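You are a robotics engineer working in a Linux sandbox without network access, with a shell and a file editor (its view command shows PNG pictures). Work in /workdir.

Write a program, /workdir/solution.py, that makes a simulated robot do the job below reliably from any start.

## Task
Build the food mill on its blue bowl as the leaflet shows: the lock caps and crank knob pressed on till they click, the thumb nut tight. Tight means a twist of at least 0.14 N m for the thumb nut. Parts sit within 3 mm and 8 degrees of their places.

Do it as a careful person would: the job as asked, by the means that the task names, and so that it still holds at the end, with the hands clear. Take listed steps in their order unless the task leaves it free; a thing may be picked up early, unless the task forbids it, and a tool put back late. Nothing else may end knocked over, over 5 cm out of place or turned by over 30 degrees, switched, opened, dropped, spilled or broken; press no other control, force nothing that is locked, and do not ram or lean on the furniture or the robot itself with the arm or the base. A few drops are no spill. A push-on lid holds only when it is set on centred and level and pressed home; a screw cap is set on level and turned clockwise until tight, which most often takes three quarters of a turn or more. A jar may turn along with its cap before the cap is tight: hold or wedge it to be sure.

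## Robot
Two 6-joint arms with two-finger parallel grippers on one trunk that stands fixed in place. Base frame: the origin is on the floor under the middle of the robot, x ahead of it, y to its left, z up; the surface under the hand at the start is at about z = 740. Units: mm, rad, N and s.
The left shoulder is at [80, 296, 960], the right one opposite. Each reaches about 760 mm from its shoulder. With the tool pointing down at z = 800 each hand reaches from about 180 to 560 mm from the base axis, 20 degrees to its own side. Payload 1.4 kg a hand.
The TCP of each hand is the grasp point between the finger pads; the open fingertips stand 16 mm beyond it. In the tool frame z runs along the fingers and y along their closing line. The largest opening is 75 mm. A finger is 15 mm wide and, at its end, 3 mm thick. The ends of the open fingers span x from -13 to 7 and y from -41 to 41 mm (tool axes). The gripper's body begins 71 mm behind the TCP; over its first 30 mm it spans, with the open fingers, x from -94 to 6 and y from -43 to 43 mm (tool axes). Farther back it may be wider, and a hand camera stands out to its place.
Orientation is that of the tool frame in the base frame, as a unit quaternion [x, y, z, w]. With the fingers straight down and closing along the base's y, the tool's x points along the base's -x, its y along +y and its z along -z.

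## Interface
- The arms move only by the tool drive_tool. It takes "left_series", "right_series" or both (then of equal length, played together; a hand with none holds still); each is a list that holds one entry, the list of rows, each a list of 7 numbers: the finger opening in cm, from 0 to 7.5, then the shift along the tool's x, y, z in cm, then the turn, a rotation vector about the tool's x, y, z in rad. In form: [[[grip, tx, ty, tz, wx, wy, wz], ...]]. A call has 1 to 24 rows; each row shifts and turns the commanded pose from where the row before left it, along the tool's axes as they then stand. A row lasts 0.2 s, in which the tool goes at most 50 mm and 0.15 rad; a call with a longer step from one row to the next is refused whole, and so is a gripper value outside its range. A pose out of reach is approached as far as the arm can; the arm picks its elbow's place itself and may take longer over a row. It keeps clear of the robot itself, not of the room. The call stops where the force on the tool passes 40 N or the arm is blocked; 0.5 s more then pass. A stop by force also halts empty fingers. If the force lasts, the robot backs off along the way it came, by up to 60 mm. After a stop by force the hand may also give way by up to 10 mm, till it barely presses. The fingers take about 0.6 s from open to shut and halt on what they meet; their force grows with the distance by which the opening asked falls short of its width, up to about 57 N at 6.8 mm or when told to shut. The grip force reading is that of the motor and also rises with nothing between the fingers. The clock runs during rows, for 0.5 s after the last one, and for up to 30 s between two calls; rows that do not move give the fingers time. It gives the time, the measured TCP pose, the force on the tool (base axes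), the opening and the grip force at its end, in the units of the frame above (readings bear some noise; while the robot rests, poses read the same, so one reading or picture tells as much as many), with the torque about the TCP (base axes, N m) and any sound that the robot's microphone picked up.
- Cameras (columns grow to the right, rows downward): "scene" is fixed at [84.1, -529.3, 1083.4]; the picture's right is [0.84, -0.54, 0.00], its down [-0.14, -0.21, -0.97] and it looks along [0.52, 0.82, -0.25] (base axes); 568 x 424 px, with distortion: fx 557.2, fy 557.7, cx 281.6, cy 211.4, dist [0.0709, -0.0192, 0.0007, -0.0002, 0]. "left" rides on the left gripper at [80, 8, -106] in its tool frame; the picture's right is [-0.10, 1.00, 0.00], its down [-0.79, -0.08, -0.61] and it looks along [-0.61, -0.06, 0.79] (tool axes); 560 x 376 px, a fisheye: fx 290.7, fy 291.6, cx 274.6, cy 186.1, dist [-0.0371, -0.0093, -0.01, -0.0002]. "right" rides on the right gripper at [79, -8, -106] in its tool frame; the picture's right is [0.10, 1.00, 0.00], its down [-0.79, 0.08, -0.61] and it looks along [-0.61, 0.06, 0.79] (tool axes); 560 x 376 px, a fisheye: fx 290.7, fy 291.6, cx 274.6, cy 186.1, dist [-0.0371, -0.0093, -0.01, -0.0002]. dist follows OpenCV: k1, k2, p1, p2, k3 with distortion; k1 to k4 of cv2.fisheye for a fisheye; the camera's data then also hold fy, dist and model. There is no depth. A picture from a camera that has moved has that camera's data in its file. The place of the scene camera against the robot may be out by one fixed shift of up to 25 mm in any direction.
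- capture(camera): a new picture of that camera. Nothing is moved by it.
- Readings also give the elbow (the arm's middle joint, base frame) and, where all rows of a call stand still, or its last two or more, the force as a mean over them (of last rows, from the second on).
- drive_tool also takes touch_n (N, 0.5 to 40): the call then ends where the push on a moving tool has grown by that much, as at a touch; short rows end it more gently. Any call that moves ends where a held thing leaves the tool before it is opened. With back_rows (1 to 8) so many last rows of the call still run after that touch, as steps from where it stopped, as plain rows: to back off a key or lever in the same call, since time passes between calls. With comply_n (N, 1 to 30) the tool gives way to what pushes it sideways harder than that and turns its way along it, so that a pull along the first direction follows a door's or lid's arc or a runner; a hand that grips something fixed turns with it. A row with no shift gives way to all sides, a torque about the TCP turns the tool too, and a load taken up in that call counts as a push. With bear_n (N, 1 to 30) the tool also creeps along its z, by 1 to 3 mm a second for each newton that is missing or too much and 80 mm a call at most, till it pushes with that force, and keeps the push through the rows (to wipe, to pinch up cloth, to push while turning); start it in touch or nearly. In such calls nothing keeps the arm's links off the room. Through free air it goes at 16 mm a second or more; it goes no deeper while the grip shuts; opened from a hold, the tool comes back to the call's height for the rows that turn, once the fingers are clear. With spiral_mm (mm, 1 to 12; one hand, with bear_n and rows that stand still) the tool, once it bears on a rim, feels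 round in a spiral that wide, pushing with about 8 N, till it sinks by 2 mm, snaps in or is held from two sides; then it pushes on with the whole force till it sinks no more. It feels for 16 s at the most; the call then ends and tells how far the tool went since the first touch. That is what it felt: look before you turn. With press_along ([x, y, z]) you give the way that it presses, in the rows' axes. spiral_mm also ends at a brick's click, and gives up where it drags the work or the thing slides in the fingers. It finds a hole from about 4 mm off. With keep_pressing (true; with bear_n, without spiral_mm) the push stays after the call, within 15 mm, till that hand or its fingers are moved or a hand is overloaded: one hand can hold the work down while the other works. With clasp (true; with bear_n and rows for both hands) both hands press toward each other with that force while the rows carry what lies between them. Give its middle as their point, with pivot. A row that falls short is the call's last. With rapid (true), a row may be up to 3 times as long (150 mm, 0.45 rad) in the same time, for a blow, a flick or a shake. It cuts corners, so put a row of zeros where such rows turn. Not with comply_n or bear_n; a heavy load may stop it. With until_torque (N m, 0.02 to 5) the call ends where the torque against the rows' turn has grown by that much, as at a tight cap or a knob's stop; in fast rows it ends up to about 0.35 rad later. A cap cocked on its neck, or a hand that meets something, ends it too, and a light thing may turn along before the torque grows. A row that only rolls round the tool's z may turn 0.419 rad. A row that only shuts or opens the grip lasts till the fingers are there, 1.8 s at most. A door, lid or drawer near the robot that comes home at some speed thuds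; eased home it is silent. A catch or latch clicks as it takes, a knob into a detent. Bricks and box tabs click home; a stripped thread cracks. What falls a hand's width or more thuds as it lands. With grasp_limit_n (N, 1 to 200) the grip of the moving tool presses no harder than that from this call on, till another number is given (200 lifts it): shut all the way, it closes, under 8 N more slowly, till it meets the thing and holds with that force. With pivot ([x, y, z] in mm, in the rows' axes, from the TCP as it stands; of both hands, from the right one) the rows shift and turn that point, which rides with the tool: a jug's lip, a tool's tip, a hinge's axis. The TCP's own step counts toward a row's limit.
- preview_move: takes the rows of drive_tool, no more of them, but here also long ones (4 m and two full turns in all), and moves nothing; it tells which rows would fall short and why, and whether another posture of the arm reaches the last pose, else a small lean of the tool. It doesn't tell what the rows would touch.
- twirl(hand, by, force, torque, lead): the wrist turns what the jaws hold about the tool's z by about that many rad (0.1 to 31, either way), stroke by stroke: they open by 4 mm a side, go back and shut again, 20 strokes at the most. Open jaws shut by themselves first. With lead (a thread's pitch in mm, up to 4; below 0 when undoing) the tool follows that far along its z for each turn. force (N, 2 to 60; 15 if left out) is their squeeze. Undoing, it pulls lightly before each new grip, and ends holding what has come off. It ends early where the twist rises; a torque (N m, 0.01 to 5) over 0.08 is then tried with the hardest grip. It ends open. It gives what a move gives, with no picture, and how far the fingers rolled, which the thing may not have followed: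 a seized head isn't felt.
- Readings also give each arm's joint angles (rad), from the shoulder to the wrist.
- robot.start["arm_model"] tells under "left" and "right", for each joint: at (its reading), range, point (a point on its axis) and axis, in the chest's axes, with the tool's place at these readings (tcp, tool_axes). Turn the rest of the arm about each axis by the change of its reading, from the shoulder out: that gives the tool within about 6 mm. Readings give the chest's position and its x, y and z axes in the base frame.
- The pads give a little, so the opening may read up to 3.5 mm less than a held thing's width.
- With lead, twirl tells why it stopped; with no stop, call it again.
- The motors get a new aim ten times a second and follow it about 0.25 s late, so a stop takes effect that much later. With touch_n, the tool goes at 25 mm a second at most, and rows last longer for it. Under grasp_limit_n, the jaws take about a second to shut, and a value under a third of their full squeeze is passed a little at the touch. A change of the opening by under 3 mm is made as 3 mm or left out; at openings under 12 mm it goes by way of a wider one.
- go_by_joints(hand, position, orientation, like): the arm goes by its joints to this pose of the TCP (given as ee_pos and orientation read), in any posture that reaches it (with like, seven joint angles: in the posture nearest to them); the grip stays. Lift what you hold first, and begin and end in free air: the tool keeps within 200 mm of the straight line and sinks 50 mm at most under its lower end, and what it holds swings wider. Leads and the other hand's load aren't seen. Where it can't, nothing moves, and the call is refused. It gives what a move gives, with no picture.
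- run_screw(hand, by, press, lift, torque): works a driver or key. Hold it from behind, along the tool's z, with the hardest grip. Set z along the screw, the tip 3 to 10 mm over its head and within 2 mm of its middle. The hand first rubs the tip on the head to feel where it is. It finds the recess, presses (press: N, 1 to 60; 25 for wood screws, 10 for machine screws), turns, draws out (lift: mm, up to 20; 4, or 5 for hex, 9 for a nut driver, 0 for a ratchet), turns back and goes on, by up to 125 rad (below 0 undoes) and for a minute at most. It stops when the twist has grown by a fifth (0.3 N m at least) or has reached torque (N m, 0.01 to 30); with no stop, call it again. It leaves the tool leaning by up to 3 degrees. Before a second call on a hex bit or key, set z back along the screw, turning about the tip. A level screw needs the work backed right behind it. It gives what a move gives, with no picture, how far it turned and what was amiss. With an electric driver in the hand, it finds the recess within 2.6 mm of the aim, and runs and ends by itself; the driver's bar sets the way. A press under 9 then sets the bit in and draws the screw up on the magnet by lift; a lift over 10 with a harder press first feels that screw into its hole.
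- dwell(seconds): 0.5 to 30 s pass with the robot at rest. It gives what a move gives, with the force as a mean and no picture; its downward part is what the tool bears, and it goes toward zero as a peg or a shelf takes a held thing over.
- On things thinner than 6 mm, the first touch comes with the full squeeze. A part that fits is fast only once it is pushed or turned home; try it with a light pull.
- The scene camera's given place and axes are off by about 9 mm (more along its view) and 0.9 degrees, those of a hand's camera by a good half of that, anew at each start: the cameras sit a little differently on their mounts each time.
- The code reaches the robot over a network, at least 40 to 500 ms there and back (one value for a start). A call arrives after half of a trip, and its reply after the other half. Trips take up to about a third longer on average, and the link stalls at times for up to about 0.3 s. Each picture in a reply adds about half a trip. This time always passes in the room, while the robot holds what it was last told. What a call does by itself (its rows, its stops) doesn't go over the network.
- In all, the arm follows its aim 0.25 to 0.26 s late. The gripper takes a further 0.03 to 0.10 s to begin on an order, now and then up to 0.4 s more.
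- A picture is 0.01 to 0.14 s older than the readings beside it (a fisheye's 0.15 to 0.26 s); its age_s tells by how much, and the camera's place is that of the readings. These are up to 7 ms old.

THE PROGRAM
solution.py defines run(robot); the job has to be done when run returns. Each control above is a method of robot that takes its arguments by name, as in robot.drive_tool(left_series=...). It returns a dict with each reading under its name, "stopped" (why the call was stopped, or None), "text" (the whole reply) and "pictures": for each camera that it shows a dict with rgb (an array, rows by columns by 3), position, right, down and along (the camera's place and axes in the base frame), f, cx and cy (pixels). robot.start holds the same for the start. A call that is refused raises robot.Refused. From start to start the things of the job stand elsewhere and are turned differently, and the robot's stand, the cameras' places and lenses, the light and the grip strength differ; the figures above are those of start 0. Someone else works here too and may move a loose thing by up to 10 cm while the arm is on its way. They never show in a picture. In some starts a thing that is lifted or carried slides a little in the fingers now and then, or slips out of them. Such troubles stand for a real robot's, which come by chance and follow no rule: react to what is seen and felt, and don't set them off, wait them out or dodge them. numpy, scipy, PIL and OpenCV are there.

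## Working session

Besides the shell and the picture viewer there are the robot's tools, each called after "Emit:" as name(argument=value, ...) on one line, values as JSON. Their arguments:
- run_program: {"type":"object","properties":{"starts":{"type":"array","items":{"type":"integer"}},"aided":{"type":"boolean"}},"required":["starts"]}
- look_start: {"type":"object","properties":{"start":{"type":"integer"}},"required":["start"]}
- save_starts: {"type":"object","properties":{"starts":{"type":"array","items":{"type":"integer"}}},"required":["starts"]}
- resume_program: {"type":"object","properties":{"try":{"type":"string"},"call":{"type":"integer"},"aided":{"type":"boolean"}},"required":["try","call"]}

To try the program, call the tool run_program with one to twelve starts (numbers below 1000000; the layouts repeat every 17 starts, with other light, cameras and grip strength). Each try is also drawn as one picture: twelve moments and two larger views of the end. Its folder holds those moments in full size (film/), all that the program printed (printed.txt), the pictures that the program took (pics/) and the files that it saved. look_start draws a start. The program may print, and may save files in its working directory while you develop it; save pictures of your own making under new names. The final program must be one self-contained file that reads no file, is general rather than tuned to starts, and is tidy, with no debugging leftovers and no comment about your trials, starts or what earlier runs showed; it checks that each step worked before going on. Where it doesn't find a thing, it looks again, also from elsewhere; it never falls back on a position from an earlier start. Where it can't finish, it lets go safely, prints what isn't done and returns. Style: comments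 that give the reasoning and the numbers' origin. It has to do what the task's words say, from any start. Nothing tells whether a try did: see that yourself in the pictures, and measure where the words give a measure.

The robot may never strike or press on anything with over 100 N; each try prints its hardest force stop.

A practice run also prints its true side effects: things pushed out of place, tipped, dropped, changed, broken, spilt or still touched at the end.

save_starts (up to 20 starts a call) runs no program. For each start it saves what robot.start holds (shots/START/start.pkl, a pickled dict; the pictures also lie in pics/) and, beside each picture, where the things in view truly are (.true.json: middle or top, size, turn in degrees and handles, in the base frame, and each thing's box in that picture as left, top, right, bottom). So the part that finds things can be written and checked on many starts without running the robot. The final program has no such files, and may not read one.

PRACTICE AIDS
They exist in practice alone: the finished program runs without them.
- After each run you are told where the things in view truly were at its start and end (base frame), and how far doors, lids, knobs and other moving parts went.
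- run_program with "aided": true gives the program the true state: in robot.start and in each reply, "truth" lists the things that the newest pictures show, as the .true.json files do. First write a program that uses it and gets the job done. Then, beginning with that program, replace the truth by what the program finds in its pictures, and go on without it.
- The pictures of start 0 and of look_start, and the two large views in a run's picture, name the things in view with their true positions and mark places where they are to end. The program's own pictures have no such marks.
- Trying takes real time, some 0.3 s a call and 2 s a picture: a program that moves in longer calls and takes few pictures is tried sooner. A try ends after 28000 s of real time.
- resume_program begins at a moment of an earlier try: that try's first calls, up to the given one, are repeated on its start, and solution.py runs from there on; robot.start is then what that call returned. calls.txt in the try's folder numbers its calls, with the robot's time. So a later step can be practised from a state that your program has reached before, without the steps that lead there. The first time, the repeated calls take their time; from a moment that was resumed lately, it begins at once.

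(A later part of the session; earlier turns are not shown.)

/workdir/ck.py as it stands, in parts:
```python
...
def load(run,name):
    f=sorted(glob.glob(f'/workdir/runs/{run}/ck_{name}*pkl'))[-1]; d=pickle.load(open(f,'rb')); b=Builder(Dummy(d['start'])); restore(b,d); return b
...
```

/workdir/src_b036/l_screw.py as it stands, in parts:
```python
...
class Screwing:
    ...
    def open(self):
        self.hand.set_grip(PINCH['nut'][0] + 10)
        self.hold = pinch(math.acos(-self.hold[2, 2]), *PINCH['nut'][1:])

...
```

```bash
cd /workdir; cat src/j_carry.py
```

```text
# ----------------------------------------------------------------------------------------------
# Taking a part up and putting it down.
# ----------------------------------------------------------------------------------------------

ROUND = [i * 15 * DEG for i in range(24)]
# The turns about its axis that leave a part the same for the fingers.
TURNS = {'hopper': [0, math.pi], 'bridge': [0, math.pi], 'crank': [0]}
# Width between the fingers, height of the fingertips over the foot, and top of the gripped wall.
PINCH = {'disc': (11, 11, 28), 'rotor': (11, 52, 77), 'spring': (15, 7, 20), 'collar': (22, 2, 10),
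         'bridge': (22, 2, 10), 'cap': (16.5, 5, 16.5), 'crank': (22.5, 2, 10), 'nut': (26.5, 11, 21.5),
         'knob': (22, 14, 31.5)}
# Fallen over, a part is gripped across its axis at this height, or by its faces, so far apart.
WAIST = {'spring': 11, 'collar': 5.5, 'cap': 9.5, 'nut': 17.5, 'knob': 18.8}
FACES = {'collar': 10, 'bridge': 10, 'crank': 10, 'cap': 16.4, 'knob': 31.3}
PADS = shift(z=10)                  # the middle of a pinch, in the tool's frame
HARDEST = 200                       # as a limit of the grip's force, this lifts it
AWKWARD = 22                        # beyond this strain, a part is first moved to a better place


class Hold:
    """A way to hold a part: the tool's pose in the part's frame."""

    def __init__(self, tool, width, cost, slant=np.zeros(3)):
        self.tool, self.width, self.cost = tool, width, cost
        self.slant = slant          # sideways part of the way in, for each mm of its height

    def turned(self, turn):
        R = rot_z(turn)
        return Hold(frame(R) @ self.tool, self.width, self.cost, R @ self.slant)

    def at(self, pose, back=0.0):
        """The tool's pose for a part's pose, drawn back along the way in."""
        return raised(pose @ shift(*self.slant * back) @ self.tool, back)


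def pinch(pitch, tips, top):
    """The tool's pose for gripping an upright wall on the z axis. The fingers' lowest corner is
    at the height 'tips', and the middle of the pads meets the middle of the wall they cover."""
    R = aimed(0, pitch)
    z = tips - min((R @ (x, 0, 16))[2] for x in (FINGER_FRONT, FINGER_SECTIONS[0][1]))
    covered = min(top - tips, 24)
    pad = R @ (-0.15 * covered, 0, 16 - covered / 2)
    return frame(R, (-pad[0], 0, z))


def fallen_holds(name, pose):
    """Gripped across its axis with the tool leaned back, a part stands up as the tool leans forward."""
    rest, grips = resting(name, *attitude(pose)), []
    if name in WAIST:
        x, y, z = apply(rest, WAIST[name] * UP)
        tips = max(3, z - 8)
        grips += [(frame(rot_z(a), (x, y, 0)), tips, 2 * z - tips, PINCH[name][0], 0) for a in (0, math.pi)]
    if name in FACES and abs(pose[2, 2]) < 0.2:
        x, y, z = apply(rest, FACES[name] / 2 * UP)
        grips += [(frame(rot_z(a * DEG), (x, y, 0)), z - 2, 2 * z, FACES[name], 3) for a in (90, -90)]
    return [Hold(inv(rest) @ at @ pinch(pitch * DEG, tips, top), width, extra + cost)
            for at, tips, top, width, extra in grips
            for pitch, cost in ((-30, 0), (-22, 1), (-14, 2), (0, 3), (12, 2), (22, 1), (35, 2), (45, 3))]


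def ready(name, pose):
    """Whether a part can go to the mill from this pose. Only the knob has room there for a level hand."""
    return name == 'knob' or not fallen(pose)


def righted(name, pose):
    """The tilted pose at which a fallen part is let go, to drop onto its foot. The tool can't lean
    through the whole right angle at table height; the flat parts tip back from up to 63 degrees."""
    return landed(name, pose, (15 if name in WAIST else 48) * DEG)


def holds_for(name, pose):
    if fallen(pose):
        return fallen_holds(name, pose)
    # Leaned by 22 degrees, a finger is symmetric about the vertical and needs the least room.
    pitches = [(p * DEG, abs(p - 22) / 8) for p in (22, 28, 14, 34, 40, 45, 50, 0)]
    if name == 'hopper':
        # By the wall, which leans out by 21 degrees and is 57 mm from the axis 14 mm under the rim.
        found = []
        for bearing, side, (pitch, cost) in itertools.product(range(45, 136, 15), (1, -1), pitches[:4]):
            wall = frame(rot_z((bearing - 90 * side) * DEG)) @ frame(rot_x(-side * 21 * DEG), (0, side * 55.7, 55))
            found.append(Hold(wall @ pinch(pitch, -12, 14), 3.5, cost + abs(bearing - 90) / 45,
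                              wall[:3, 2] / wall[2, 2] - UP))
        return found
    width, tips, top = PINCH[name]
    bearings = (0, 20, -20, 180, 160, 200) if name == 'crank' else (0,)
    found = [Hold(frame(rot_z(b * DEG)) @ pinch(pitch, tips, top), width, cost + abs(wrap(b, 180)) / 20)
             for pitch, cost in pitches for b in bearings]
    if name == 'crank':
        # Where there is no room at its hub, it is first moved by its pin.
        found += [Hold(frame(rot_z(b), (PIN_X, 0, 0)) @ pinch(pitch, 11, 26), 8, AWKWARD + cost)
                  for pitch, cost in pitches[:5] for b in ROUND[::2]]
    return found


class Porter:
    """Plans holds and carries them out."""

    def __init__(self, cell, finder):
        self.cell, self.belief, self.finder = cell, cell.belief, finder
        self.shunned = []           # tool poses at which a grasp has failed

    # ---- planning

    def strain(self, hand, hold, pose, obstacles, spare, back):
        """How awkward it is to hold a part at that pose with the fingers 'spare' mm open, and to
        come or go by 'back' mm; endless if it can't be done."""
        T = hold.at(pose)
        q = hand.reach(T)
        if q is None:
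            return FREE
        room = min(hand.chain.room(q), hand.chain.room(hand.reach(hold.at(pose, back), q)))
        if room < 0:
            return FREE
        wrist = hand.chain.wrist(q)
        gap = min(self.cell.clearance(hold.at(pose, b), wrist, hold.width + spare, obstacles, enough=12, table=False)
                  for b in (0, 12, 30))
        sunk = max(0, TABLE - apply(T, gripper_cloud(hold.width))[:, 2].min())
        if gap < 1.5 or sunk > 4:
            return FREE
        failures = sum(norm(twist_of(inv(S) @ T) / spreads(12, 12)) < 1 for S in self.shunned)
        # Within 120 mm of each other, one wrist meets the other hand's camera.
        crowding = max(0, 250 - norm((T - self.cell.other(hand).pose)[:2, 3])) / 4
        return (0.5 * (12 - gap) + 0.4 * max(0, 12 - room / DEG) + 5 * max(0, 1 - q[2])
                + abs(q[5]) + abs(q[4] - math.pi / 2) + 6 * failures + crowding + sunk)

    def options(self, hand, hold, name, poses, obstacles, spare, back):
        """Over the poses and the part's turns, easiest first: (strain, turned hold, pose)."""
        found = []
        for pose, turn in itertools.product(poses, [0] if slanted(poses[0]) else TURNS.get(name, ROUND)):
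            option = hold.turned(turn)
            T = option.at(pose)
            aside = abs(wrap(yaw_of(T @ frame(rot_z(math.pi / 2))) - math.pi / 2 - hand.heading_to(T[:3, 3])))
            found.append((aside, option, pose))
        weighed = []
        for aside, option, pose in sorted(found, key=lambda f: f[0]):
            if aside < min([110 * DEG] + [w[0] + 0.5 for w in weighed]):
                # At the mill, a hand that comes from aside spoils the other camera's view.
                cost = max(0, aside / DEG - 40) / 2 * (pose[2, 3] > TABLE + 20)
                weighed.append((cost + self.strain(hand, option, pose, obstacles, spare, back), option, pose))
        return sorted((w for w in weighed if w[0] < FREE), key=lambda w: w[0])

    def plan(self, hand, part, goals, rise, start=None):
        """The easiest way from the part's pose, or from a supposed one, to one of the goals:
        (cost, hold at the start, the part's pose at the goal for that same hold)."""
        pose = part.pose if start is None else start
        others = self.cell.obstacles(part)
        best = FREE, None, None
        for hold in sorted(holds_for(part.name, pose), key=lambda h: h.cost):
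            takings = hold.cost < best[0] and self.options(
                hand, hold, part.name, [pose], others + [(part.shape, inv(pose))], 20, 45)
            givings = takings and self.options(hand, hold, part.name, goals, others, 8, rise)
            if givings and hold.cost + takings[0][0] + givings[0][0] < best[0]:
                ends = [next((o for o in choices if start is not None or self.clear_of_robot(hand, *o[1:])), (FREE, None, None))
                        for choices in (takings, givings)]
                (there, taken, _), (here, given, goal) = ends
                if hold.cost + there + here < best[0]:
                    best = hold.cost + there + here, taken, given.at(goal) @ inv(taken.tool)
        return best

    def clear_of_robot(self, hand, hold, pose):
        """Only the robot knows where its own body and other arm are in the way. Corrections need
        about 8 mm more."""
        inward = 8 * unit((hand.chain.foot - pose[:3, 3]) * (1, 1, 0))
        path = [hand.joints_for(T) for T in (hold.at(pose, 45), hold.at(pose), shift(*inward) @ hold.at(pose))]
        return hand.allowed([q for q in path if q is not None])

    def free_poses(self, part, rest):
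        """For each place that both arms reach, the best first: the poses in which the part can
        rest there with room for the fingers."""
        others = self.cell.obstacles(part)

        def room(X):
            return min(shape.clearance(apply(into, X), 90) for shape, into in others)

        spots = []
        for x, y in itertools.product(range(300, 601, 20), range(-140, 241, 20)):
            gap = room(np.array([(x, y, TABLE + z) for z in (3, 15, 30, 60)], float))
            if gap > 20 and x > self.cell.front + 25:
                spots.append((math.hypot(x - 390, y - 70) / 30 + max(0, 45 + min(part.shape.spread, 45) - gap) / 4, x, y))
        for _, x, y in sorted(spots):
            poses = [frame(rot_z(a), (x, y, TABLE)) @ rest for a in (ROUND[::2] if part.name in TURNS or slanted(rest) else [0])]
            clouds = [apply(pose, part.shape.cloud) for pose in poses]
            poses = [pose for pose, X in zip(poses, clouds) if self.cell.on_table(X, 15).all() and room(X) > 12]
            if poses:
                yield poses

    # ---- holding

    def close_on(self, hand, part, hold, force):
        cell = self.cell
        self.shunned.append(hold.at(part.pose))
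        span = min(hold.width + 24, 75)
        cell.travel(hand, hold.at(part.pose, 45), max(span, 45))
        for back in (14, 1):
            if not surely_there(part, cell.look(hand, [part]).fits[part]):
                raise Setback(f'the {part.name} is not where it was seen')
            hand.grip = span
            hand.line(hold.at(part.pose, back), step=6 + back)
        hand.settle(hold.at(part.pose), (0, 0, 12), within=1.0)
        hand.set_grip(0, grasp_limit_n=force)
        # The pads give, so the opening reads up to 3.5 mm short of the width.
        if not max(hold.width - 4.5, 1.5) < hand.state.opening < hold.width + 2.5:
            raise Setback(f'the fingers closed to {hand.state.opening} mm on the {part.name}')
        self.shunned.pop()

    def grasp(self, hand, part, hold):
        self.close_on(hand, part, hold, HARDEST)
        part.last_rest = part.pose if part.parent is None else None
        self.belief.attach(part, hand)
        hand.load, hand.hold, hand.held_width = part, hold, hand.state.opening
        # The pads centre the part and square it up; along them it stays where it was.
        self.belief.loosen(part, spreads((0.4, 2, 0.4), (3, 1, 3)), hand.pose @ PADS)
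        self.belief.assume(hand, part, inv(hold.tool), spreads((FREE, 0.3, FREE), (1, FREE, 1)), hold.tool @ PADS)
        self.admit_swivel(hand, 6)

    def admit_swivel(self, hand, degrees):
        """Gripped by its round hub or pin, the crank may turn about it."""
        if hand.load.name == 'crank':
            self.belief.loosen(hand.load, spreads(0, (0, 0, degrees)), frame(hand.load.pose[:3, :3], (hand.pose @ PADS)[:3, 3]))

    def pick(self, hand, part, hold, lift=35):
        self.grasp(hand, part, hold)
        hand.line(raised(hand.pose, lift))
        self.check_load(hand)

    def check_load(self, hand, things=()):
        """Measures how the part lies in the fingers by now, and the things too."""
        part = hand.load
        if hand.emptied():
            raise Setback(f'the {part.name} has slipped out of the fingers')
        self.belief.loosen(part, spreads((0.7, 0.05, 0.7), (0.2, 2, 0.2)), hand.pose @ PADS)
        before = self.belief.snapshot()
        view = self.cell.look(hand, [*things, part])
        # A part that is mostly hidden, deep in the hopper, tells nothing either way.
        if view.fits[part].match < 0.6 and view.fits[part].seen > 0.25:
            first = self.belief.snapshot()
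            self.belief.restore(before)
            self.belief.loosen(part, spreads((4, 0.2, 4), (0.5, 10, 0.5)), hand.pose @ PADS)
            self.admit_swivel(hand, 8)
            wider = self.cell.measure(view, [*things, part])[part]
            if not wider.good or wider.match < view.fits[part].match + 0.05:
                self.belief.restore(first)
                if not view.fits[part].good:
                    raise Setback(f'the {part.name} can\'t be made out in the fingers')
        return view

    def tool_for(self, hand, pose):
        """The tool's pose that gives the held part this pose."""
        return pose @ inv(hand.load.local)

    def hover(self, hand, pose, within):
        """Brings the held part's foot there."""
        T = self.tool_for(hand, pose)
        hand.line(T, 6)
        hand.settle(T, hand.load.local[:3, 3], within)

    def lower(self, hand, pose):
        """Lowers the held part toward the pose until it bears on something, and gives how high
        over the pose that is. In free air friction changes the force read by up to 3 N."""
        def height():
            return hand.load.pose[2, 3] - pose[2, 3]

        free, planned, level = hand.force[2], hand.straight(self.tool_for(hand, raised(pose, height())))[-1], height()
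        while level > -9 and hand.force[2] < free + 4:
            level -= 3
            q = hand.straight(self.tool_for(hand, raised(pose, level)))[-1]
            hand.drive([hand.aim + q - planned + 0.6 * (planned - hand.state.q)], 2)
            planned = q
            if hand.halted or hand.emptied():
                raise Setback(f'lowering the {hand.load.name} was stopped: {hand.halted}')
        return height() + hand.SAG * (hand.force[2] - free)

    def feel(self, hand, pose):
        """Feels for the hole in a spiral, and gives the height over the pose afterwards. The
        spiral is wide, because the loose shaft leans along by up to 3 mm before anything slides."""
        hand.drive([], 2, bear_n=5, spiral_mm=6, press_along=(-hand.pose[2, :3]).tolist())
        hand.aim = hand.state.q
        return hand.load.pose[2, 3] - pose[2, 3] + 5 * hand.SAG

    def let_go(self, hand, parent, spare, away):
        part = hand.load
        hand.aim = hand.state.q
        self.belief.attach(part, parent)
        hand.load = None
        hand.set_grip(hand.state.opening + spare)
        hand.line(shift(*away) @ hand.pose)

    def set_down(self, hand, pose, blind=False):
        """Blind, it allows for a part that has slid down as far as it can: 30 mm, for the rotor."""
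        part = hand.load
        self.cell.travel(hand, self.tool_for(hand, raised(pose, 60 if blind else 30)))
        if not blind:
            self.check_load(hand)
        self.hover(hand, raised(pose, 36 if blind else 6), 1.5)
        self.lower(hand, pose)
        # A part that is let go tilted may lean on a finger, which is then drawn out lengthwise.
        rest = landed(part.name, pose)
        part.astray = tilt_of(pose) > tilt_of(rest) + 5 * DEG
        self.let_go(hand, None, 10 if part.astray else 14, 40 * (-hand.pose[:3, 2] if part.astray else UP))
        self.finder.lay(part, rest, 3, 5)

    def put_back(self, hand, blind):
        """Puts the held part where it was taken from, or, if that was the mill, on a free place.
        Blind, the part is taken to lie in the fingers as it was grasped."""
        part, hold = hand.load, hand.hold
        self.cell.park(self.cell.other(hand))
        if blind:
            self.belief.put(part, hand, hand.pose @ inv(hold.tool), spreads(3, 5))
        else:
            self.check_load(hand)
        if part.last_rest is not None:
            return self.set_down(hand, part.last_rest, blind)
        for poses in self.free_poses(part, resting(part.name)):
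            for _, given, pose in self.options(hand, hold, part.name, poses, self.cell.obstacles(part), 14, 45):
                return self.set_down(hand, given.at(pose) @ inv(hold.tool), blind)
        raise Setback(f'there is no place to put the {part.name} down')

    # ---- fetching

    def locate(self, part):
        """Makes sure where a part is just now, and which way up."""
        there = part.known and not part.astray and self.finder.confirm(self.cell.hand_for(part.middle), part)
        if not there:
            self.finder.search(part)
        if part.name in ('cap', 'knob') and (fallen(part.pose) or not there):
            self.finder.orient(part)

    def approach(self, part, goals, rise):
        """Gets the part to where the left hand can take it to one of the goals; gives the hold
        and that goal. One that has landed upside down needs three moves at most."""
        cell = self.cell
        for moves in range(4):
            self.locate(part)
            cell.park(cell.right)
            cost, hold, goal = self.plan(cell.left, part, goals, rise) if ready(part.name, part.pose) else (FREE, None, None)
            if cost < AWKWARD or part.parent is not None or moves == 3 or not self.bring_near(part, goals, rise):
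                break
        if hold is None:
            raise Setback(f'there is no way to hold the {part.name}')
        return hold, goal

    def onward(self, part, pose, goals, rise):
        """How awkward the left hand's next move would be with the part at that pose."""
        if not ready(part.name, pose):
            middle = apply(pose, part.shape.middle)
            goals, rise = [turning(middle, a) @ righted(part.name, pose) for a in ROUND[::2]], 35
        return self.plan(self.cell.left, part, goals, rise, pose)[0]

    def bring_near(self, part, goals, rise):
        """Moves the part to where the left hand can go on with it; gives whether there was a way.
        If it can, it stands a fallen part up on the way, or lays one that is upside down on its side."""
        cell = self.cell
        cell.park(cell.left)
        tilt, roll = attitude(part.pose)
        tilts = [min(tilt, 105 * DEG)]
        if not ready(part.name, part.pose) and tilt < 120 * DEG:
            tilts.insert(0, tilt_of(righted(part.name, part.pose)))
        for tilt in tilts:
            for poses in itertools.islice(self.free_poses(part, resting(part.name, tilt, roll)), 10):
                poses = [p for p in poses if self.onward(part, landed(part.name, p), goals, rise) < AWKWARD - 3]
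                if poses:
                    _, hold, pose, hand = min(((*self.plan(h, part, poses, 35), h) for h in cell.hands), key=lambda p: p[0])
                    if hold is not None:
                        self.pick(hand, part, hold)
                        self.set_down(hand, pose)
                        return True
        return False
```

```bash
cd /workdir; ls runs | tail -15; ls runs/043_start99 | head; cat dev/full.py; cat dev/x21.py; grep -n -i "heard\|CHECKPOINT" runs/043_start99/trace.txt | cut -c1-220 | head -60
```

```text
041_start92
041_start93
042_start93
043_start100
043_start101
043_start102
043_start103
043_start104
043_start105
043_start94
043_start95
043_start96
043_start97
043_start98
043_start99
calls.txt
ck_10_758.pkl
ck_11_1103.pkl
ck_1_23.pkl
ck_2_81.pkl
ck_3_172.pkl
ck_4_222.pkl
ck_5_312.pkl
ck_6_395.pkl
ck_7_451.pkl
def run(robot):
    global ATTEMPTS
    ATTEMPTS=4
    b=start(robot)
    try: b.build()
    except Exception as e:
        import traceback; traceback.print_exc(file=LOG); print('FAILED',repr(e))
    finally: mark(b,'end'); finish()
def run(robot):
    import glob
    for ck in ('041_start93/ck_11_1119','041_start83/ck_11_1135','041_start83/ck_11_1232'):
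        ck='/workdir/runs/'+ck+'.pkl'
        if norm(np.array(pickle.load(open(ck,'rb'))['nodes'][0]['state'][0][:3,3])-robot.start['left_ee_pos'])<1: break
    b=start(robot,ck); c=b.cell; h=b.hand; P=b.porter; knob=c.part('knob'); rotor=c.part('rotor')
    def tru():
        c.call('capture',camera='scene'); T=dict(REC.truth_now) if 0 else None
        y=lambda n:(truth_of(n) or {}).get('yaw',np.nan)
        if np.isnan(y('rotor')+y('crank')): c.call('capture',camera='left')
        return np.array([y('crank'),y('rotor'),y('nut'),y('bowl')])
    try:
        b.find_mill(); b.find_crank()
        for name,push,step,grip in (('plain',0,3,15),('up3',-3,3,15),('down4',4,3,15),('down10',10,3,15),('slow',0,.4,15),('fast',0,20,15),('open',0,3,0),('open slow',0,.4,0),('open fast',0,20,0)):
            hold=P.plan(h,knob,[knob.pose],45)[1]; P.close_on(h,knob,hold,15)
            if not grip: h.set_grip(h.state.opening+4)
            a=tru(); sg=-np.sign(wrap(a[0]-a[1],60)-.1); f0=h.force.copy()
            T=turning(rotor.middle,sg*(14 if grip else 17)*DEG)@h.pose
            path=h.keeping_lag(h.straight(T,step))
            if push: h.drive([h.pushing(h.aim,-1.5*push*UP)],2); path=[h.pushing(q,-1.5*push*UP) for q in path]
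            h.drive(path,2); z=tru()
            print(name,'askew',wrap(a[0]-a[1],60),'crank',wrap(z[0]-a[0],360),'rotor',wrap(z[1]-a[1],360),'nut',wrap(z[2]-a[2],360),'bowl',z[3]-a[3],'F',f0,h.force)
            h.drive([h.state.q],1); h.set_grip(h.state.opening+14); h.line(raised(h.pose,45)); b.find_crank()
    except Exception as e:
        import traceback; traceback.print_exc()
    finally: mark(b,'end'); finish()
3:[23] CHECKPOINT 1_23 call 42 cpu 13 peak 216 MB clock [28.0]
31:[81] CHECKPOINT 2_81 call 118 cpu 17 peak 216 MB clock [107.1]
70:[172] CHECKPOINT 3_172 call 238 cpu 24 peak 218 MB clock [222.2]
91:[222] CHECKPOINT 4_222 call 308 cpu 27 peak 219 MB clock [287.1]
130:[312] CHECKPOINT 5_312 call 415 cpu 31 peak 221 MB clock [383.7]
160:[395] CHECKPOINT 6_395 call 514 cpu 35 peak 223 MB clock [475.8]
184:[451] CHECKPOINT 7_451 call 594 cpu 38 peak 224 MB clock [548.8]
191:[467]   !! ['heard: thud', 'stopped in row 8 (left hand): the held thing left the tool; the commanded pose is now the measured one']
196:[475] CHECKPOINT 7_475 call 636 cpu 41 peak 224 MB clock [587.0]
248:[610]   !! ['heard: snap']
251:[618] CHECKPOINT 8_618 call 854 cpu 68 peak 227 MB clock [805.8]
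286:[696]   !! ['heard: snap']
293:[702] CHECKPOINT 9_702 call 963 cpu 76 peak 229 MB clock [910.8]
318:[758] CHECKPOINT 10_758 call 1033 cpu 79 peak 230 MB clock [971.2]
344:[817] CHECKPOINT screw call 1112 cpu 83 peak 231 MB clock [1048.4]
391:[1054] CHECKPOINT tighten call 1352 cpu 87 peak 237 MB clock [1412.7]
401:[1103] CHECKPOINT 11_1103 call 1401 cpu 88 peak 238 MB clock [1468.3]
444:[1205]   !! ['heard: snap']
466:[1260] CHECKPOINT end call 1619 cpu 104 peak 241 MB clock [1704.9]
```

```bash
cd /workdir; cat dev/debug.py dev/debug2.py | head -220
```

```text
import pickle, time
np.set_printoptions(precision=2, suppress=True, linewidth=200)
TRUE={'mill bowl':'bowl','mill hopper':'hopper','sieve disc':'disc','mill rotor':'rotor','rotor spring':'spring','spring collar':'collar','mill bridge':'bridge','lock cap':'cap','mill crank':'crank','thumb nut':'nut','crank knob':'knob'}
def true_pose(t):
    T=frame(rot_z(t['yaw']*DEG),[t['centre'][0],t['centre'][1],TABLE]); n=TRUE[t['name']]
    if n=='crank': T=T@shift(-22)
    if n=='knob': T=T@frame(rot_z(math.pi))@frame(rot_y(math.pi/2),[-15.75,0,11])
    return T
class Recorder:
    def __init__(s,robot): s.robot=robot; s.start=robot.start; s.log=[]; s.previews=[]; s.Refused=robot.Refused; s.truth={}; s.count=0; s.note(robot.start)
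    def note(s,r):
        s.newest=r.get('truth',getattr(s,'newest',[]))
        for t in r.get('truth',[]): s.truth[(t['name'],tuple(t['centre']))]=t
    def __getattr__(s,name):
        def f(**kw):
            r=getattr(s.robot,name)(**kw); s.count+=1
            if name=='preview_move':
                s.previews.append(r['text'])
                return r
            slim={k:v for k,v in r.items() if k!='pictures'}
            if name=='capture':
                with open('pictures.tmp','ab') as h: pickle.dump(r['pictures'],h)
            s.log.append((name,kw,slim)); s.note(r); return r
        return f
    def save(s): pickle.dump(dict(start=s.start,log=s.log,previews=s.previews),open('log.pkl','wb'))
def overlay(view,fits,k=2):
    im=cv2.resize(np.uint8(255*(view.rgb[:,:,::-1]/255)**0.75),None,fx=k,fy=k,interpolation=cv2.INTER_CUBIC)
    for th,f in fits.items():
        if len(f.X)==0: continue
        uv=view.pixel(apply(f.pose,f.X)); col=(0,255,0) if getattr(f,'good',True) else (0,0,255)
        for p in uv: cv2.circle(im,tuple(np.int32(((p+.5)*k-.5)*8)),6,col,-1,cv2.LINE_AA,3)
        cv2.putText(im,'%.2f'%f.match,tuple(np.int32(uv.min(0)*k)),0,.4,(255,0,0))
    return im
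def sheet(ims,n,fn='v/a.png'):
    ims=list(ims)
    while len(ims)%n: ims.append(ims[0]*0)
    cv2.imwrite(fn,np.vstack([np.hstack(ims[i:i+n]) for i in range(0,len(ims),n)]))
def init_truth(cell,truths,noise=0):
    free=list(cell.parts)
    for t in truths:
        if t['name'] not in TRUE: continue
        p=next((p for p in free if p.name==TRUE[t['name']]),None)
        if p is None: continue
        free.remove(p); T=true_pose(t)
        cell.belief.put(p,None,T,np.full(6,1e-3)); cell.belief.loosen(p,spreads((2,2,.15),(.1,.1,2)),shift(*T[:3,3]))
def replay(run):
    """cell with a fake robot, and the run's views"""
    L=pickle.load(open(f'/workdir/runs/{run}/log.pkl','rb'))
    class R: start=L['start']
    cell=Cell(R); V=[]; T={}
    for t in L['start'].get('truth',[]): T[(t['name'],tuple(t['centre']))]=t
    for i,(n,k,r) in enumerate(L['log']):
        for t in r.get('truth',[]): T[(t['name'],tuple(t['centre']))]=t
        if n=='capture':
            R.capture=lambda **kw:r; v=getattr(cell,k['camera']).photograph(); v.truth=r.get('truth'); v.index=i; V.append(v)
        else:
            for h in cell.hands: h.take_in(r)
    return cell,V,list(T.values())
import os,sys,types
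def film(cell):
    """keeps an overlay of every look"""
    if hasattr(Cell,'_m'): return
    Cell._m=Cell.measure; os.makedirs('ov',exist_ok=True)
    def measure(self,view,things):
        fits=Cell._m(self,view,things); n=len(self.robot.log)
        cv2.imwrite('ov/%04d_%s.jpg'%(n,view.hand.side),overlay(view,fits),[1,92]); return fits
    Cell.measure=measure
def tell(cell,*names):
    for p in cell.parts:
        if p.name in names:
            c=apply(p.pose,p.shape.middle); ts=[t for t in cell.robot.newest if TRUE.get(t['name'])==p.name]
            t=min(ts,key=lambda t:norm(t['centre']-c)) if ts else None
            print('   [%d]'%len(cell.robot.log),p.name,'est',c,'yaw %.1f tilt %.1f foot %.1f'%(yaw_of(p.pose)/DEG,tilt_of(p.pose)/DEG,p.pose[2,3]),'| true',t and (t['centre'],t['yaw'],t['tilt'],t['foot_top_z']))
def dump_cell(cell):
    ix=lambda n: None if n is None else cell.belief.nodes.index(n)
    d=dict(P=cell.belief.P,start=cell.robot.start0,n=cell.robot.base+cell.robot.count,nodes=[],clutter=[(c.spread,c.height,T) for c,T in cell.clutter],wall=cell.wall)
    for n in cell.belief.nodes:
        if isinstance(n,Hand): d['nodes'].append(dict(errors=n.errors,slack_at=n.slack_at,aim=n.aim,grip=n.grip,load=ix(n.load),state=(n.state.read,n.state.q,n.state.opening)))
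        else: d['nodes'].append(dict(local=n.local,parent=ix(n.parent),known=n.known))
    return d
def checkpoint(cell,name):
    d=dump_cell(cell); pickle.dump(d,open('ck_%s.pkl'%name,'wb')); print('CHECKPOINT',name,'call',d['n'])
def begin(robot,ck=None):
    rec=Recorder(robot); rec.start0=robot.start; rec.base=0
    if ck:
        d=pickle.load(open(ck,'rb')); rec.start=rec.start0=d['start']; rec.base=d['n']
    cell=Cell(rec); film(cell)
    if ck:
        cell.belief.P=d['P']; N=cell.belief.nodes; cell.wall=d['wall']; cell.clutter=[(Shape(rod(r,0,h)),T) for r,h,T in d['clutter']]
        for n,e in zip(N,d['nodes']):
            for k,v in e.items():
                if k in('load','parent'): v=None if v is None else N[v]
                if k=='state': v=Reading(*v)
                setattr(n,k,v)
    return cell
def aided_survey(cell):
    Porter(cell).park(cell.right)
    for hand,sg in zip(cell.hands,(1,-1)):
        for x,y,g in ((380,330,75),(560,330,35),(520,100,75),(360,100,35)) if sg>0 else ((380,-150,75),(580,-120,35),(520,60,75),(380,60,35)):
            cell.go_see(hand,np.array([x,y,TABLE]),300,(12 if x>450 else -5)*DEG,g)
            cell.views=getattr(cell,'views',[])+[hand.photograph()]
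        Porter(cell).park(hand)
    init_truth(cell,list(cell.robot.truth.values()))
    for v in cell.views:
        cell.measure_fingers(v); eye=v.hand.camera.pose_at(v.states)
        th=[p for p in cell.parts if p.known and angle_between(p.pose[:3,3]-eye[:3,3],eye[:3,2])<50*DEG and norm(p.pose[:3,3]-eye[:3,3])<420]
        th.sort(key=lambda p:-p.shape.radius/norm(p.pose[:3,3]-eye[:3,3])); cell.measure(v,th)
    for t in cell.robot.truth.values():
        if t['name'] not in TRUE and 'leaflet' not in t['name']: cell.clutter.append((Shape(rod(max(t['size'][:2])/2,0,t['size'][2])),shift(*t['centre'][:2],TABLE)))
    cell.wall=max(p.pose[1,3]+p.shape.spread for p in cell.parts)+45

def extra(r):
    import re
    return [l for l in r['text'].split('\n') if not re.match(r'(left_|right_|chest|clock|left joints|right joints|stops so far)',l)] or ''
def lower(P,hand,goal,heights,wait=2,**kw):
    part=hand.load
    for h in heights:
        T=P.tool_for(hand,raised(goal(),h))
        r=hand.drive(hand.keeping_lag(hand.straight(T,4)),wait,**kw)
        print('  lower',h,'at',apply(inv(goal()),part.pose[:3,3]),'F',hand.force,'lag',hand.chain.pose(hand.aim)[:3,3]-hand.state.read[:3,3],extra(r))
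    return apply(inv(goal()),part.pose[:3,3])[2]
def spiral(hand,goal,force=8,mm=4):
    r=hand.drive([],2,bear_n=force,spiral_mm=mm,press_along=(hand.pose[:3,:3].T@-UP).tolist())
    print('  spiral at',apply(inv(goal()),hand.load.pose[:3,3]),'F',hand.force,r['clock'],extra(r))
    return apply(inv(goal()),hand.load.pose[:3,3])[2]
def watch(cell,point,things,dist=200,pitch=62):
    cell.go_see(cell.right,point,dist,pitch*DEG,75); cell.look(cell.right,things)
import functools, inspect
class Stop(Exception): pass
def nm(x):
    if isinstance(x,Thing): return x.name
    if isinstance(x,Hand): return x.side[0]
    if isinstance(x,(float,np.floating)): return '%.2f'%x
    if isinstance(x,(int,str,bool,np.bool_)) or x is None: return str(x)
    if isinstance(x,(list,tuple)) and len(x)<10: return '['+','.join(nm(y) for y in x)+']'
    return '.'
def say(*a): print('[%d]'%len(REC.log),*a,file=LOG); LOG.flush()
def hook(cls,name,after=None,before=None):
    f=getattr(cls,name)
    @functools.wraps(f)
    def g(self,*a,**k):
        if before: before(self,*a,**k)
        r=f(self,*a,**k)
        if after: after(self,r,*a,**k)
        return r
    setattr(cls,name,g)
def truth_of(name,near=None):
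    ts=[t for t in REC.newest if TRUE.get(t['name'])==name]
    return None if not ts else ts[0] if near is None else min(ts,key=lambda t:norm(t['centre']-near))
def tr(p):
    t=truth_of(p.name,p.middle)
    return '%s est %s y%.0f t%.1f z%.1f'%(p.name,p.middle.round(1),yaw_of(p.pose)/DEG,tilt_of(p.pose)/DEG,p.pose[2,3])+(' true %s y%.0f t%d z%.0f'%(np.int32(t['centre']),t['yaw'],t['tilt'],t['foot_top_z'][0]) if t else '')
def dump(b):
    c=b.cell; N=c.belief.nodes; ix=lambda n:None if n is None else N.index(n)
    d=dict(P=c.belief.P,start=REC.start0,n=REC.base+REC.count,nodes=[],clutter=[vars(x) for x,_ in c.clutter],cell={k:v for k,v in vars(c).items() if isinstance(v,(int,float,np.floating))},
           tints={h.side:t for h,t in b.finder.table_tints.items()},done=[ix(p) for p in b.done],shaken=b.shaken)
    for n in N:
        e={k:v for k,v in vars(n).items() if k not in('belief','chain','cell','cache','camera','shape','hold')}
        for k in('load','parent'):
            if k in e: e[k]=ix(e[k])
        if 'state' in e: e['state']=(n.state.read,n.state.q,n.state.opening)
        d['nodes'].append(e)
    return d
def mark(b,name):
    d=dump(b); pickle.dump(d,open('ck_%s.pkl'%name,'wb')); say('CHECKPOINT',name,'call',d['n'],'cpu %.0f'%time.process_time(),'peak %d MB'%(__import__('resource').getrusage(0).ru_maxrss/1e3),'clock',[r.get('clock') for n,k,r in REC.log if 'clock' in r][-1:])
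def restore(b,d):
    c=b.cell; N=c.belief.nodes; c.belief.P=d['P']; vars(c).update(d['cell']); c.clutter=[]
    for v in d['clutter']:
        x=Clutter.__new__(Clutter); vars(x).update(v); c.clutter.append((x,np.eye(4)))
    b.finder.table_tints={getattr(c,s):t for s,t in d['tints'].items()}; b.done=[N[i] for i in d['done']]; b.done+=[p for p in c.parts[:1] if p not in b.done]; b.shaken=d.get('shaken',False)
    for n,e in zip(N,d['nodes']):
        for k,v in e.items():
            if k in('load','parent'): v=None if v is None else N[v]
            if k=='state': v=Reading(*v)
            setattr(n,k,v)
    for p in b.done[1:]:
        if p.seat is None: p.seat=p.local.copy()
    c.clicked=False
def instrument():
    os.makedirs('ov',exist_ok=True)
    def looked(s,v,hand,things=()):
        cv2.imwrite('ov/%04d_%s.jpg'%(len(REC.log),hand.side),overlay(v,v.fits),[1,90])
        say('  look',hand.side[0],' '.join('%s:%.2f%s'%(p.name[:3],f.match,'' if f.good else '!') for p,f in v.fits.items()))
    hook(Cell,'look',looked)
    def called(s,r,control,**k):
        if control=='preview_move': return
        e=[l for l in (extra(r) or []) if l and not l.startswith(('picture','left:','right:','left camera','right camera'))] if control!='capture' else []
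        if e: say('  !!',str(e)[:400])
    hook(Cell,'call',called)
    hook(Finder,'survey',lambda s,r:say('survey front %.0f wall %.0f missing'%(s.cell.front,s.cell.wall),[p.name for p in s.cell.parts if not p.known]))
    hook(Finder,'search',None,lambda s,p,*a,**k:say('SEARCH',p.name))
    hook(Finder,'find',lambda s,r,p,*a,**k:s.cell.clutter and say(' find',r,tr(p)))
    hook(Porter,'pick',lambda s,r,h,p,hold,*a:say(' picked',h.side,'open',h.state.opening,'slid',(twist_of(hold.tool@p.local)/spreads(1,1)).round(1)),
         lambda s,h,p,hold,*a:say(' pick',h.side,'pitch %.0f'%(np.arccos(min(1,-hold.at(p.pose)[2,2]))/DEG),tr(p)))
    hook(Porter,'hover',lambda s,r,h,pose,w:say('  hover miss',(h.load.pose[:3,3]-pose[:3,3]).round(1),'F',h.force))
    hook(Cell,'admit_surprise',lambda s,r,h,t,mm:say('  SURPRISE',h.side[0],t.name))
    hook(Builder,'look_twice',lambda s,r,p:(lambda c:say('  seen at',(p.pose[:3,3]-c.pose[:3,3]).round(1) if p.name not in('cap','knob') else (inv(c.pose)@p.pose)[:3,3].round(1),'tilt %.1f'%(tilt_of(p.pose)/DEG),'play %.2f'%(s.hand.errors[24]/DEG)))(s.carrier(p)))
    hook(Porter,'lower',lambda s,r,h,pose:say(' lower',h.load.name,'-> %.1f'%r,'at',(h.load.pose[:3,3]-pose[:3,3]).round(1),'F',h.force))
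    hook(Builder,'press',lambda s,r,*a:say(' pressed',s.cell.clicked,[x[2].get('left_mean force') for x in REC.log[-4:]]))
    hook(Builder,'check_seat',lambda s,r,p:say(' left',tr(p),'|',tr(s.cell.part('hopper'))))
    hook(Porter,'feel',lambda s,r,h,pose:say(' feel',h.load.name,'-> %.1f'%r,'at',(h.load.pose[:3,3]-pose[:3,3]).round(1),'F',h.force))
    def crankinfo(s,r):
        y=lambda n:(truth_of(n) or {}).get('yaw',np.nan); c=s.cell
        say(' crank askew %.1f (true %.0f)'%(r/DEG,wrap(y('crank')-y('rotor'),60)),'crank %.0f/%.0f rotor %.0f/%.0f'%(yaw_of(c.part('crank').pose)/DEG,y('crank'),yaw_of(c.part('rotor').pose)/DEG,y('rotor')),'sd %.1f'%(math.sqrt(c.belief.spread(c.part('rotor'),c.part('crank'))[5,5])/DEG),'nut-rot %.0f'%wrap(y('nut')-y('rotor'),360))
    hook(Builder,'find_crank',crankinfo)
    hook(Builder,'find_mill',lambda s,r:say(' mill',tr(s.cell.part('hopper' if len(s.done)>1 else 'bowl'))))
    hook(Builder,'press_top',None,lambda s,p:say(' PRESS TOP'))
    hook(Cell,'take',None,lambda s,h,share,path,*a:share<0.8 and say(' tight way',h.side,'%.2f'%share))
    hook(Screwing,'tighten',None,lambda s,lo,hi,f:(say(' friction %.3f pitch %.0f'%(f,math.acos(-s.hold[2,2])/DEG)),mark(s.builder,'tighten')))
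    hook(Screwing,'widest',lambda s,r,side:say('  widest %.0f'%(r/DEG)))
    Setback.__init__=lambda s,t:(Exception.__init__(s,t),say('SETBACK',t) if not 'turn is out' in t else 0)[0]
    hook(Builder,'withdraw',None,lambda s,h,blind:say('WITHDRAW',h.side,nm(h.load),blind))
    hook(Builder,'mount',None,lambda s,p:(say('==',p.name),mark(s,'%d_%d'%(s.cell.parts.index(p),len(REC.log)))))
    hook(Screwing,'run',None,lambda s:mark(s.builder,'screw'))
    hook(Screwing,'stroke',lambda s,r,to,push,*a:say('  stroke',push,np.array(r),'F',REC.log[-4][2]['left_wrist_force']))
    def nutinfo(s,r):
        y=lambda n:(truth_of(n) or {}).get('yaw',np.nan)
        say('  nut over rotor %.1f'%s.nut.local[2,3],'true z',(truth_of('nut') or {}).get('foot_top_z'),'nut-rot %.0f rot %.0f crank %.0f (%.0f) bowl %.0f'%(wrap(y('nut')-y('rotor'),360),y('rotor'),y('crank'),wrap(y('crank')-y('rotor'),60),y('bowl')),tr(s.cell.part('hopper')))
    hook(Screwing,'measure',nutinfo)
def start(robot,ck=None):
```

```bash
cd /workdir; sed -n 220,260p dev/debug2.py; tail -22 dev/debug2.py; cat > t91.py <<'E'
import pickle,glob,sys,numpy as np,re
for run in sorted(glob.glob('runs/04[013]_start*')):
    try: L=pickle.load(open(run+'/log.pkl','rb'))['log']
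    except Exception as e: continue
    prev=None
    for i,(n,k,r) in enumerate(L):
        h=r.get('heard')
        if h and ('snap' in str(h) or 'click' in str(h)):
            g=[k[s][0][-1][0] for s in('left_series','right_series') if s in k]
            print(run[5:],i+1,n,h,'grip asked',g,'open',prev and prev.get('left_opening'),'->',r.get('left_opening'),'F',r.get('left_mean force',r.get('left_wrist_force')),{a:b for a,b in k.items() if 'series' not in a and a!='press_along'})
        if 'left_opening' in r: prev=r
E
timeout 300 python t91.py | cut -c1-170
```

```text
    hook(Builder,'mount',None,lambda s,p:(say('==',p.name),mark(s,'%d_%d'%(s.cell.parts.index(p),len(REC.log)))))
    hook(Screwing,'run',None,lambda s:mark(s.builder,'screw'))
    hook(Screwing,'stroke',lambda s,r,to,push,*a:say('  stroke',push,np.array(r),'F',REC.log[-4][2]['left_wrist_force']))
    def nutinfo(s,r):
        y=lambda n:(truth_of(n) or {}).get('yaw',np.nan)
        say('  nut over rotor %.1f'%s.nut.local[2,3],'true z',(truth_of('nut') or {}).get('foot_top_z'),'nut-rot %.0f rot %.0f crank %.0f (%.0f) bowl %.0f'%(wrap(y('nut')-y('rotor'),360),y('rotor'),y('crank'),wrap(y('crank')-y('rotor'),60),y('bowl')),tr(s.cell.part('hopper')))
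    hook(Screwing,'measure',nutinfo)
def start(robot,ck=None):
    global REC,LOG
    REC=Recorder(robot); REC.start0=robot.start; REC.base=0; LOG=open('trace.txt','w')
    if ck:
        d=pickle.load(open(ck,'rb')); REC.start=REC.start0=d['start']; REC.base=d['n']
    instrument(); b=Builder(REC)
    if ck: restore(b,d)
    return b
def finish():
    if os.path.exists('pictures.tmp'):
        with open('pictures.tmp','rb') as h:
            for n,k,r in REC.log:
                if n=='capture': r['pictures']=pickle.load(h)
        os.remove('pictures.tmp')
    REC.save()
040_start71 559 drive_tool snap grip asked [0.0] open 15.7 -> 15.7 F [0.67, -0.69, 11.69] {}
040_start71 610 drive_tool snap grip asked [0.0] open 15.7 -> 15.7 F [-5.62, 1.89, 15.59] {}
040_start71 1132 drive_tool snap grip asked [0.0] open 21.1 -> 21.1 F [0.81, 0.9, 18.1] {}
040_start72 463 drive_tool snap grip asked [0.0] open 15.7 -> 15.7 F [0.26, -0.11, 10.31] {}
040_start72 523 drive_tool snap grip asked [0.0] open 15.7 -> 15.7 F [-3.1, 0.72, 7.87] {}
040_start73 584 drive_tool snap grip asked [0.0] open 15.9 -> 15.8 F [-0.32, -0.24, 11.23] {}
040_start73 655 drive_tool snap grip asked [0.0] open 15.6 -> 15.6 F [-0.26, 0.29, 12.1] {}
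040_start73 1182 drive_tool snap grip asked [0.0] open 20.6 -> 20.6 F [1.3, -1.07, 16.82] {}
040_start74 472 drive_tool snap grip asked [0.0] open 15.7 -> 15.7 F [-0.12, -0.23, 11.1] {}
040_start74 539 drive_tool snap grip asked [0.0] open 15.9 -> 15.9 F [-3.49, 0.2, 9.46] {}
040_start74 1070 drive_tool snap grip asked [0.0] open 20.9 -> 20.9 F [-0.32, 2.32, 16.13] {}
040_start75 478 drive_tool snap grip asked [0.0] open 15.6 -> 15.6 F [2.07, -0.22, 7.93] {}
040_start75 526 drive_tool snap grip asked [0.0] open 15.8 -> 15.8 F [-0.62, -0.34, 11.23] {}
040_start75 1091 drive_tool snap grip asked [0.0] open 20.7 -> 20.7 F [1.38, -2.31, 14.97] {}
040_start76 580 drive_tool snap grip asked [0.0] open 15.7 -> 15.7 F [-0.16, 0.33, 13.21] {}
040_start76 629 drive_tool snap grip asked [0.0] open 15.7 -> 15.7 F [-2.27, 0.92, 10.81] {}
040_start76 1305 drive_tool snap grip asked [0.0] open 21.0 -> 21.0 F [0.92, 2.18, 13.53] {}
040_start77 445 drive_tool snap grip asked [0.0] open 15.8 -> 15.8 F [-0.94, 0.9, 8.55] {}
040_start77 511 drive_tool snap grip asked [0.0] open 15.6 -> 15.6 F [0.95, 0.65, 7.92] {}
040_start77 1030 drive_tool snap grip asked [0.0] open 20.8 -> 20.8 F [2.54, -0.58, 11.79] {}
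040_start78 478 drive_tool snap grip asked [0.0] open 15.6 -> 15.6 F [0.95, -0.03, 14.69] {}
040_start78 522 drive_tool snap grip asked [0.0] open 15.6 -> 15.6 F [-4.22, 2.14, 11.98] {}
040_start78 1001 drive_tool snap grip asked [0.0] open 21.1 -> 21.1 F [1.06, -0.41, 13.91] {}
040_start79 542 drive_tool snap grip asked [0.0] open 16.0 -> 16.0 F [-2.78, 0.72, 10.6] {}
040_start79 586 drive_tool snap grip asked [0.0] open 15.8 -> 15.8 F [-0.06, -0.02, 5.26] {'bear_n': 5, 'spiral_mm': 6}
040_start79 1171 drive_tool snap grip asked [0.0] open 20.8 -> 20.8 F [-0.39, -0.44, 16.41] {}
040_start80 519 drive_tool snap grip asked [0.0] open 15.7 -> 15.7 F [1.21, 0.2, 11.18] {}
040_start80 570 drive_tool snap grip asked [0.0] open 15.7 -> 15.7 F [-3.13, 0.38, 13.5] {}
040_start80 1237 drive_tool snap grip asked [0.0] open 20.9 -> 20.9 F [1.31, -2.43, 18.87] {}
040_start81 545 drive_tool snap grip asked [0.0] open 15.6 -> 15.6 F [-1.53, -0.19, 9.9] {}
040_start81 587 drive_tool snap grip asked [0.0] open 16.0 -> 16.0 F [-3.22, 0.98, 7.74] {}
040_start81 1151 drive_tool snap grip asked [0.0] open 21.1 -> 21.1 F [0.43, -0.61, 14.69] {}
041_start82 582 drive_tool snap grip asked [0.0] open 15.6 -> 15.6 F [1.95, -0.46, 13.89] {}
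041_start82 644 drive_tool snap grip asked [0.0] open 15.8 -> 15.8 F [-0.65, 0.56, 12.1] {}
041_start82 1163 drive_tool snap grip asked [0.0] open 21.1 -> 21.1 F [0.48, -1.21, 14.58] {}
041_start83 495 drive_tool snap grip asked [0.0] open 15.6 -> 15.6 F [0.15, -0.15, 13.09] {}
041_start83 561 drive_tool snap grip asked [0.0] open 15.8 -> 15.8 F [-0.78, 0.72, 7.4] {}
041_start83 1092 drive_tool snap grip asked [0.0] open 20.8 -> 20.8 F [0.87, -0.21, 13.5] {}
041_start85 518 drive_tool snap grip asked [0.0] open 15.9 -> 15.9 F [2.44, 0.4, 10.06] {}
041_start85 577 drive_tool snap grip asked [0.0] open 59.7 -> 0.7 F [-0.31, 0.19, 0.33] {'grasp_limit_n': 15}
041_start85 1074 drive_tool snap grip asked [0.0] open 20.9 -> 20.9 F [1.43, 2.03, 14.91] {}
041_start86 543 drive_tool snap grip asked [0.0] open 16.0 -> 16.0 F [0.84, -1.53, 11.63] {}
041_start86 586 drive_tool snap grip asked [0.0] open 16.0 -> 16.0 F [-0.19, 0.6, 4.38] {'bear_n': 5, 'spiral_mm': 6}
041_start86 1073 drive_tool snap grip asked [0.0] open 20.7 -> 20.7 F [1.14, -2.32, 17.14] {}
041_start88 623 drive_tool snap grip asked [0.0] open 15.6 -> 15.6 F [0.32, -0.51, 8.96] {}
041_start88 701 drive_tool snap grip asked [0.0] open 0.0 -> 0.0 F [-5.53, 1.03, 12.88] {}
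041_start88 1335 drive_tool snap grip asked [0.0] open 0.2 -> 0.2 F [-1.42, -1.41, 17.18] {}
041_start89 455 drive_tool snap grip asked [0.0] open 16.0 -> 16.0 F [1.27, -0.26, 10.29] {}
041_start89 503 drive_tool snap grip asked [0.0] open 15.6 -> 15.6 F [-1.44, 0.01, 11.31] {}
041_start90 513 drive_tool snap grip asked [0.0] open 15.8 -> 15.8 F [-2.27, 0.5, 11.61] {}
041_start90 580 drive_tool snap grip asked [0.0] open 15.8 -> 15.8 F [-0.22, 0.27, 11.28] {}
041_start90 1163 drive_tool snap grip asked [0.0] open 21.1 -> 21.1 F [1.0, -1.38, 16.62] {}
041_start91 602 drive_tool snap grip asked [0.0] open 15.7 -> 15.7 F [-0.23, -0.03, 7.67] {}
041_start91 646 drive_tool snap grip asked [0.0] open 15.8 -> 15.8 F [-4.61, 1.75, 9.65] {}
041_start91 1098 drive_tool snap grip asked [0.0] open 20.8 -> 20.8 F [2.44, -0.33, 13.54] {}
041_start93 478 drive_tool snap grip asked [0.0] open 15.7 -> 15.7 F [1.92, -0.92, 10.47] {}
041_start93 549 drive_tool snap grip asked [0.0] open 15.7 -> 15.7 F [-3.87, 0.42, 8.28] {}
041_start93 1033 drive_tool snap grip asked [0.0] open 21.0 -> 21.0 F [1.79, -0.05, 12.02] {}
043_start100 504 drive_tool snap grip asked [0.0] open 0.0 -> 0.0 F [0.85, -0.2, 12.89] {}
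043_start100 540 drive_tool snap grip asked [0.0] open 15.8 -> 15.8 F [-1.53, -0.08, 13.13] {}
043_start100 1041 drive_tool snap grip asked [0.0] open 20.8 -> 20.8 F [0.88, 0.73, 15.49] {}
043_start101 445 drive_tool snap grip asked [0.0] open 59.6 -> 0.0 F [1.39, -0.42, -0.23] {'grasp_limit_n': 15}
043_start101 492 drive_tool snap grip asked [0.0] open 15.8 -> 15.8 F [-3.24, 3.74, 21.78] {}
043_start101 1006 drive_tool snap grip asked [0.0] open 20.5 -> 20.5 F [2.25, 0.93, 17.13] {}
043_start102 523 drive_tool snap grip asked [0.0] open 15.8 -> 15.8 F [-1.64, -0.16, 11.18] {}
043_start102 599 drive_tool snap grip asked [0.0] open 15.8 -> 15.8 F [-1.42, -1.18, 13.2] {}
043_start102 1081 drive_tool snap grip asked [0.0] open 21.0 -> 21.0 F [1.92, 0.71, 14.66] {}
043_start103 585 drive_tool snap grip asked [0.0] open 15.8 -> 15.8 F [0.74, 0.36, 14.14] {}
043_start103 637 drive_tool snap grip asked [0.0] open 15.8 -> 15.8 F [-0.19, 0.16, 10.73] {}
043_start103 1117 drive_tool snap grip asked [0.0] open 21.0 -> 21.0 F [1.62, 0.79, 14.6] {}
043_start104 591 drive_tool snap grip asked [0.0] open 15.6 -> 15.6 F [0.44, 0.42, 11.31] {}
043_start104 758 drive_tool snap grip asked [0.0] open 15.8 -> 15.8 F [-3.57, -0.27, 10.57] {}
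043_start104 1312 drive_tool snap grip asked [0.0] open 20.9 -> 20.9 F [-1.06, -1.03, 16.66] {}
043_start105 595 drive_tool snap grip asked [0.0] open 15.9 -> 15.9 F [-0.19, -0.69, 12.57] {}
043_start105 636 drive_tool snap grip asked [0.0] open 15.6 -> 15.6 F [-8.84, 1.32, 10.73] {}
043_start105 1126 drive_tool snap grip asked [0.0] open 20.9 -> 20.9 F [-0.67, 0.35, 13.2] {}
043_start94 589 drive_tool snap grip asked [0.0] open 15.6 -> 15.6 F [0.03, -0.23, 7.56] {}
043_start94 636 drive_tool snap grip asked [0.0] open 15.8 -> 15.8 F [-0.08, 1.55, 9.74] {}
043_start94 1202 drive_tool snap grip asked [0.0] open 20.9 -> 20.9 F [-2.72, -0.84, 16.69] {}
043_start95 504 drive_tool snap grip asked [0.0] open 15.9 -> 15.9 F [-0.02, -0.37, 13.66] {}
043_start95 547 drive_tool snap grip asked [0.0] open 15.7 -> 15.7 F [0.09, 0.28, 6.4] {}
043_start95 1103 drive_tool snap grip asked [0.0] open 20.7 -> 20.7 F [-1.52, -0.55, 13.61] {}
043_start96 481 drive_tool snap grip asked [0.0] open 16.0 -> 16.0 F [1.85, -0.69, 11.51] {}
043_start96 526 drive_tool snap grip asked [0.0] open 16.0 -> 16.0 F [-3.55, 1.38, 8.37] {}
043_start96 1166 drive_tool snap grip asked [0.0] open 20.8 -> 20.8 F [-1.5, -1.03, 16.84] {}
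043_start97 651 drive_tool snap grip asked [0.0] open 15.8 -> 15.8 F [-1.11, 0.58, 7.87] {}
043_start97 689 drive_tool snap grip asked [0.0] open 15.6 -> 15.6 F [-1.37, 0.17, 11.9] {}
043_start97 1165 drive_tool snap grip asked [0.0] open 20.9 -> 20.9 F [0.73, 1.09, 18.57] {}
043_start98 495 drive_tool snap grip asked [0.0] open 15.5 -> 15.5 F [-1.17, 0.72, 7.64] {}
043_start98 547 drive_tool snap grip asked [0.0] open 15.8 -> 15.8 F [-1.3, 0.63, 13.47] {}
043_start98 1114 drive_tool snap grip asked [0.0] open 20.9 -> 20.9 F [0.67, -1.13, 14.38] {}
043_start99 610 drive_tool snap grip asked [0.0] open 59.7 -> 0.0 F [-1.23, 0.31, -0.14] {'grasp_limit_n': 15}
043_start99 696 drive_tool snap grip asked [0.0] open 15.9 -> 15.9 F [-0.52, 0.41, 9.13] {}
043_start99 1205 drive_tool snap grip asked [0.0] open 20.9 -> 20.9 F [3.68, -1.07, 16.88] {}
```

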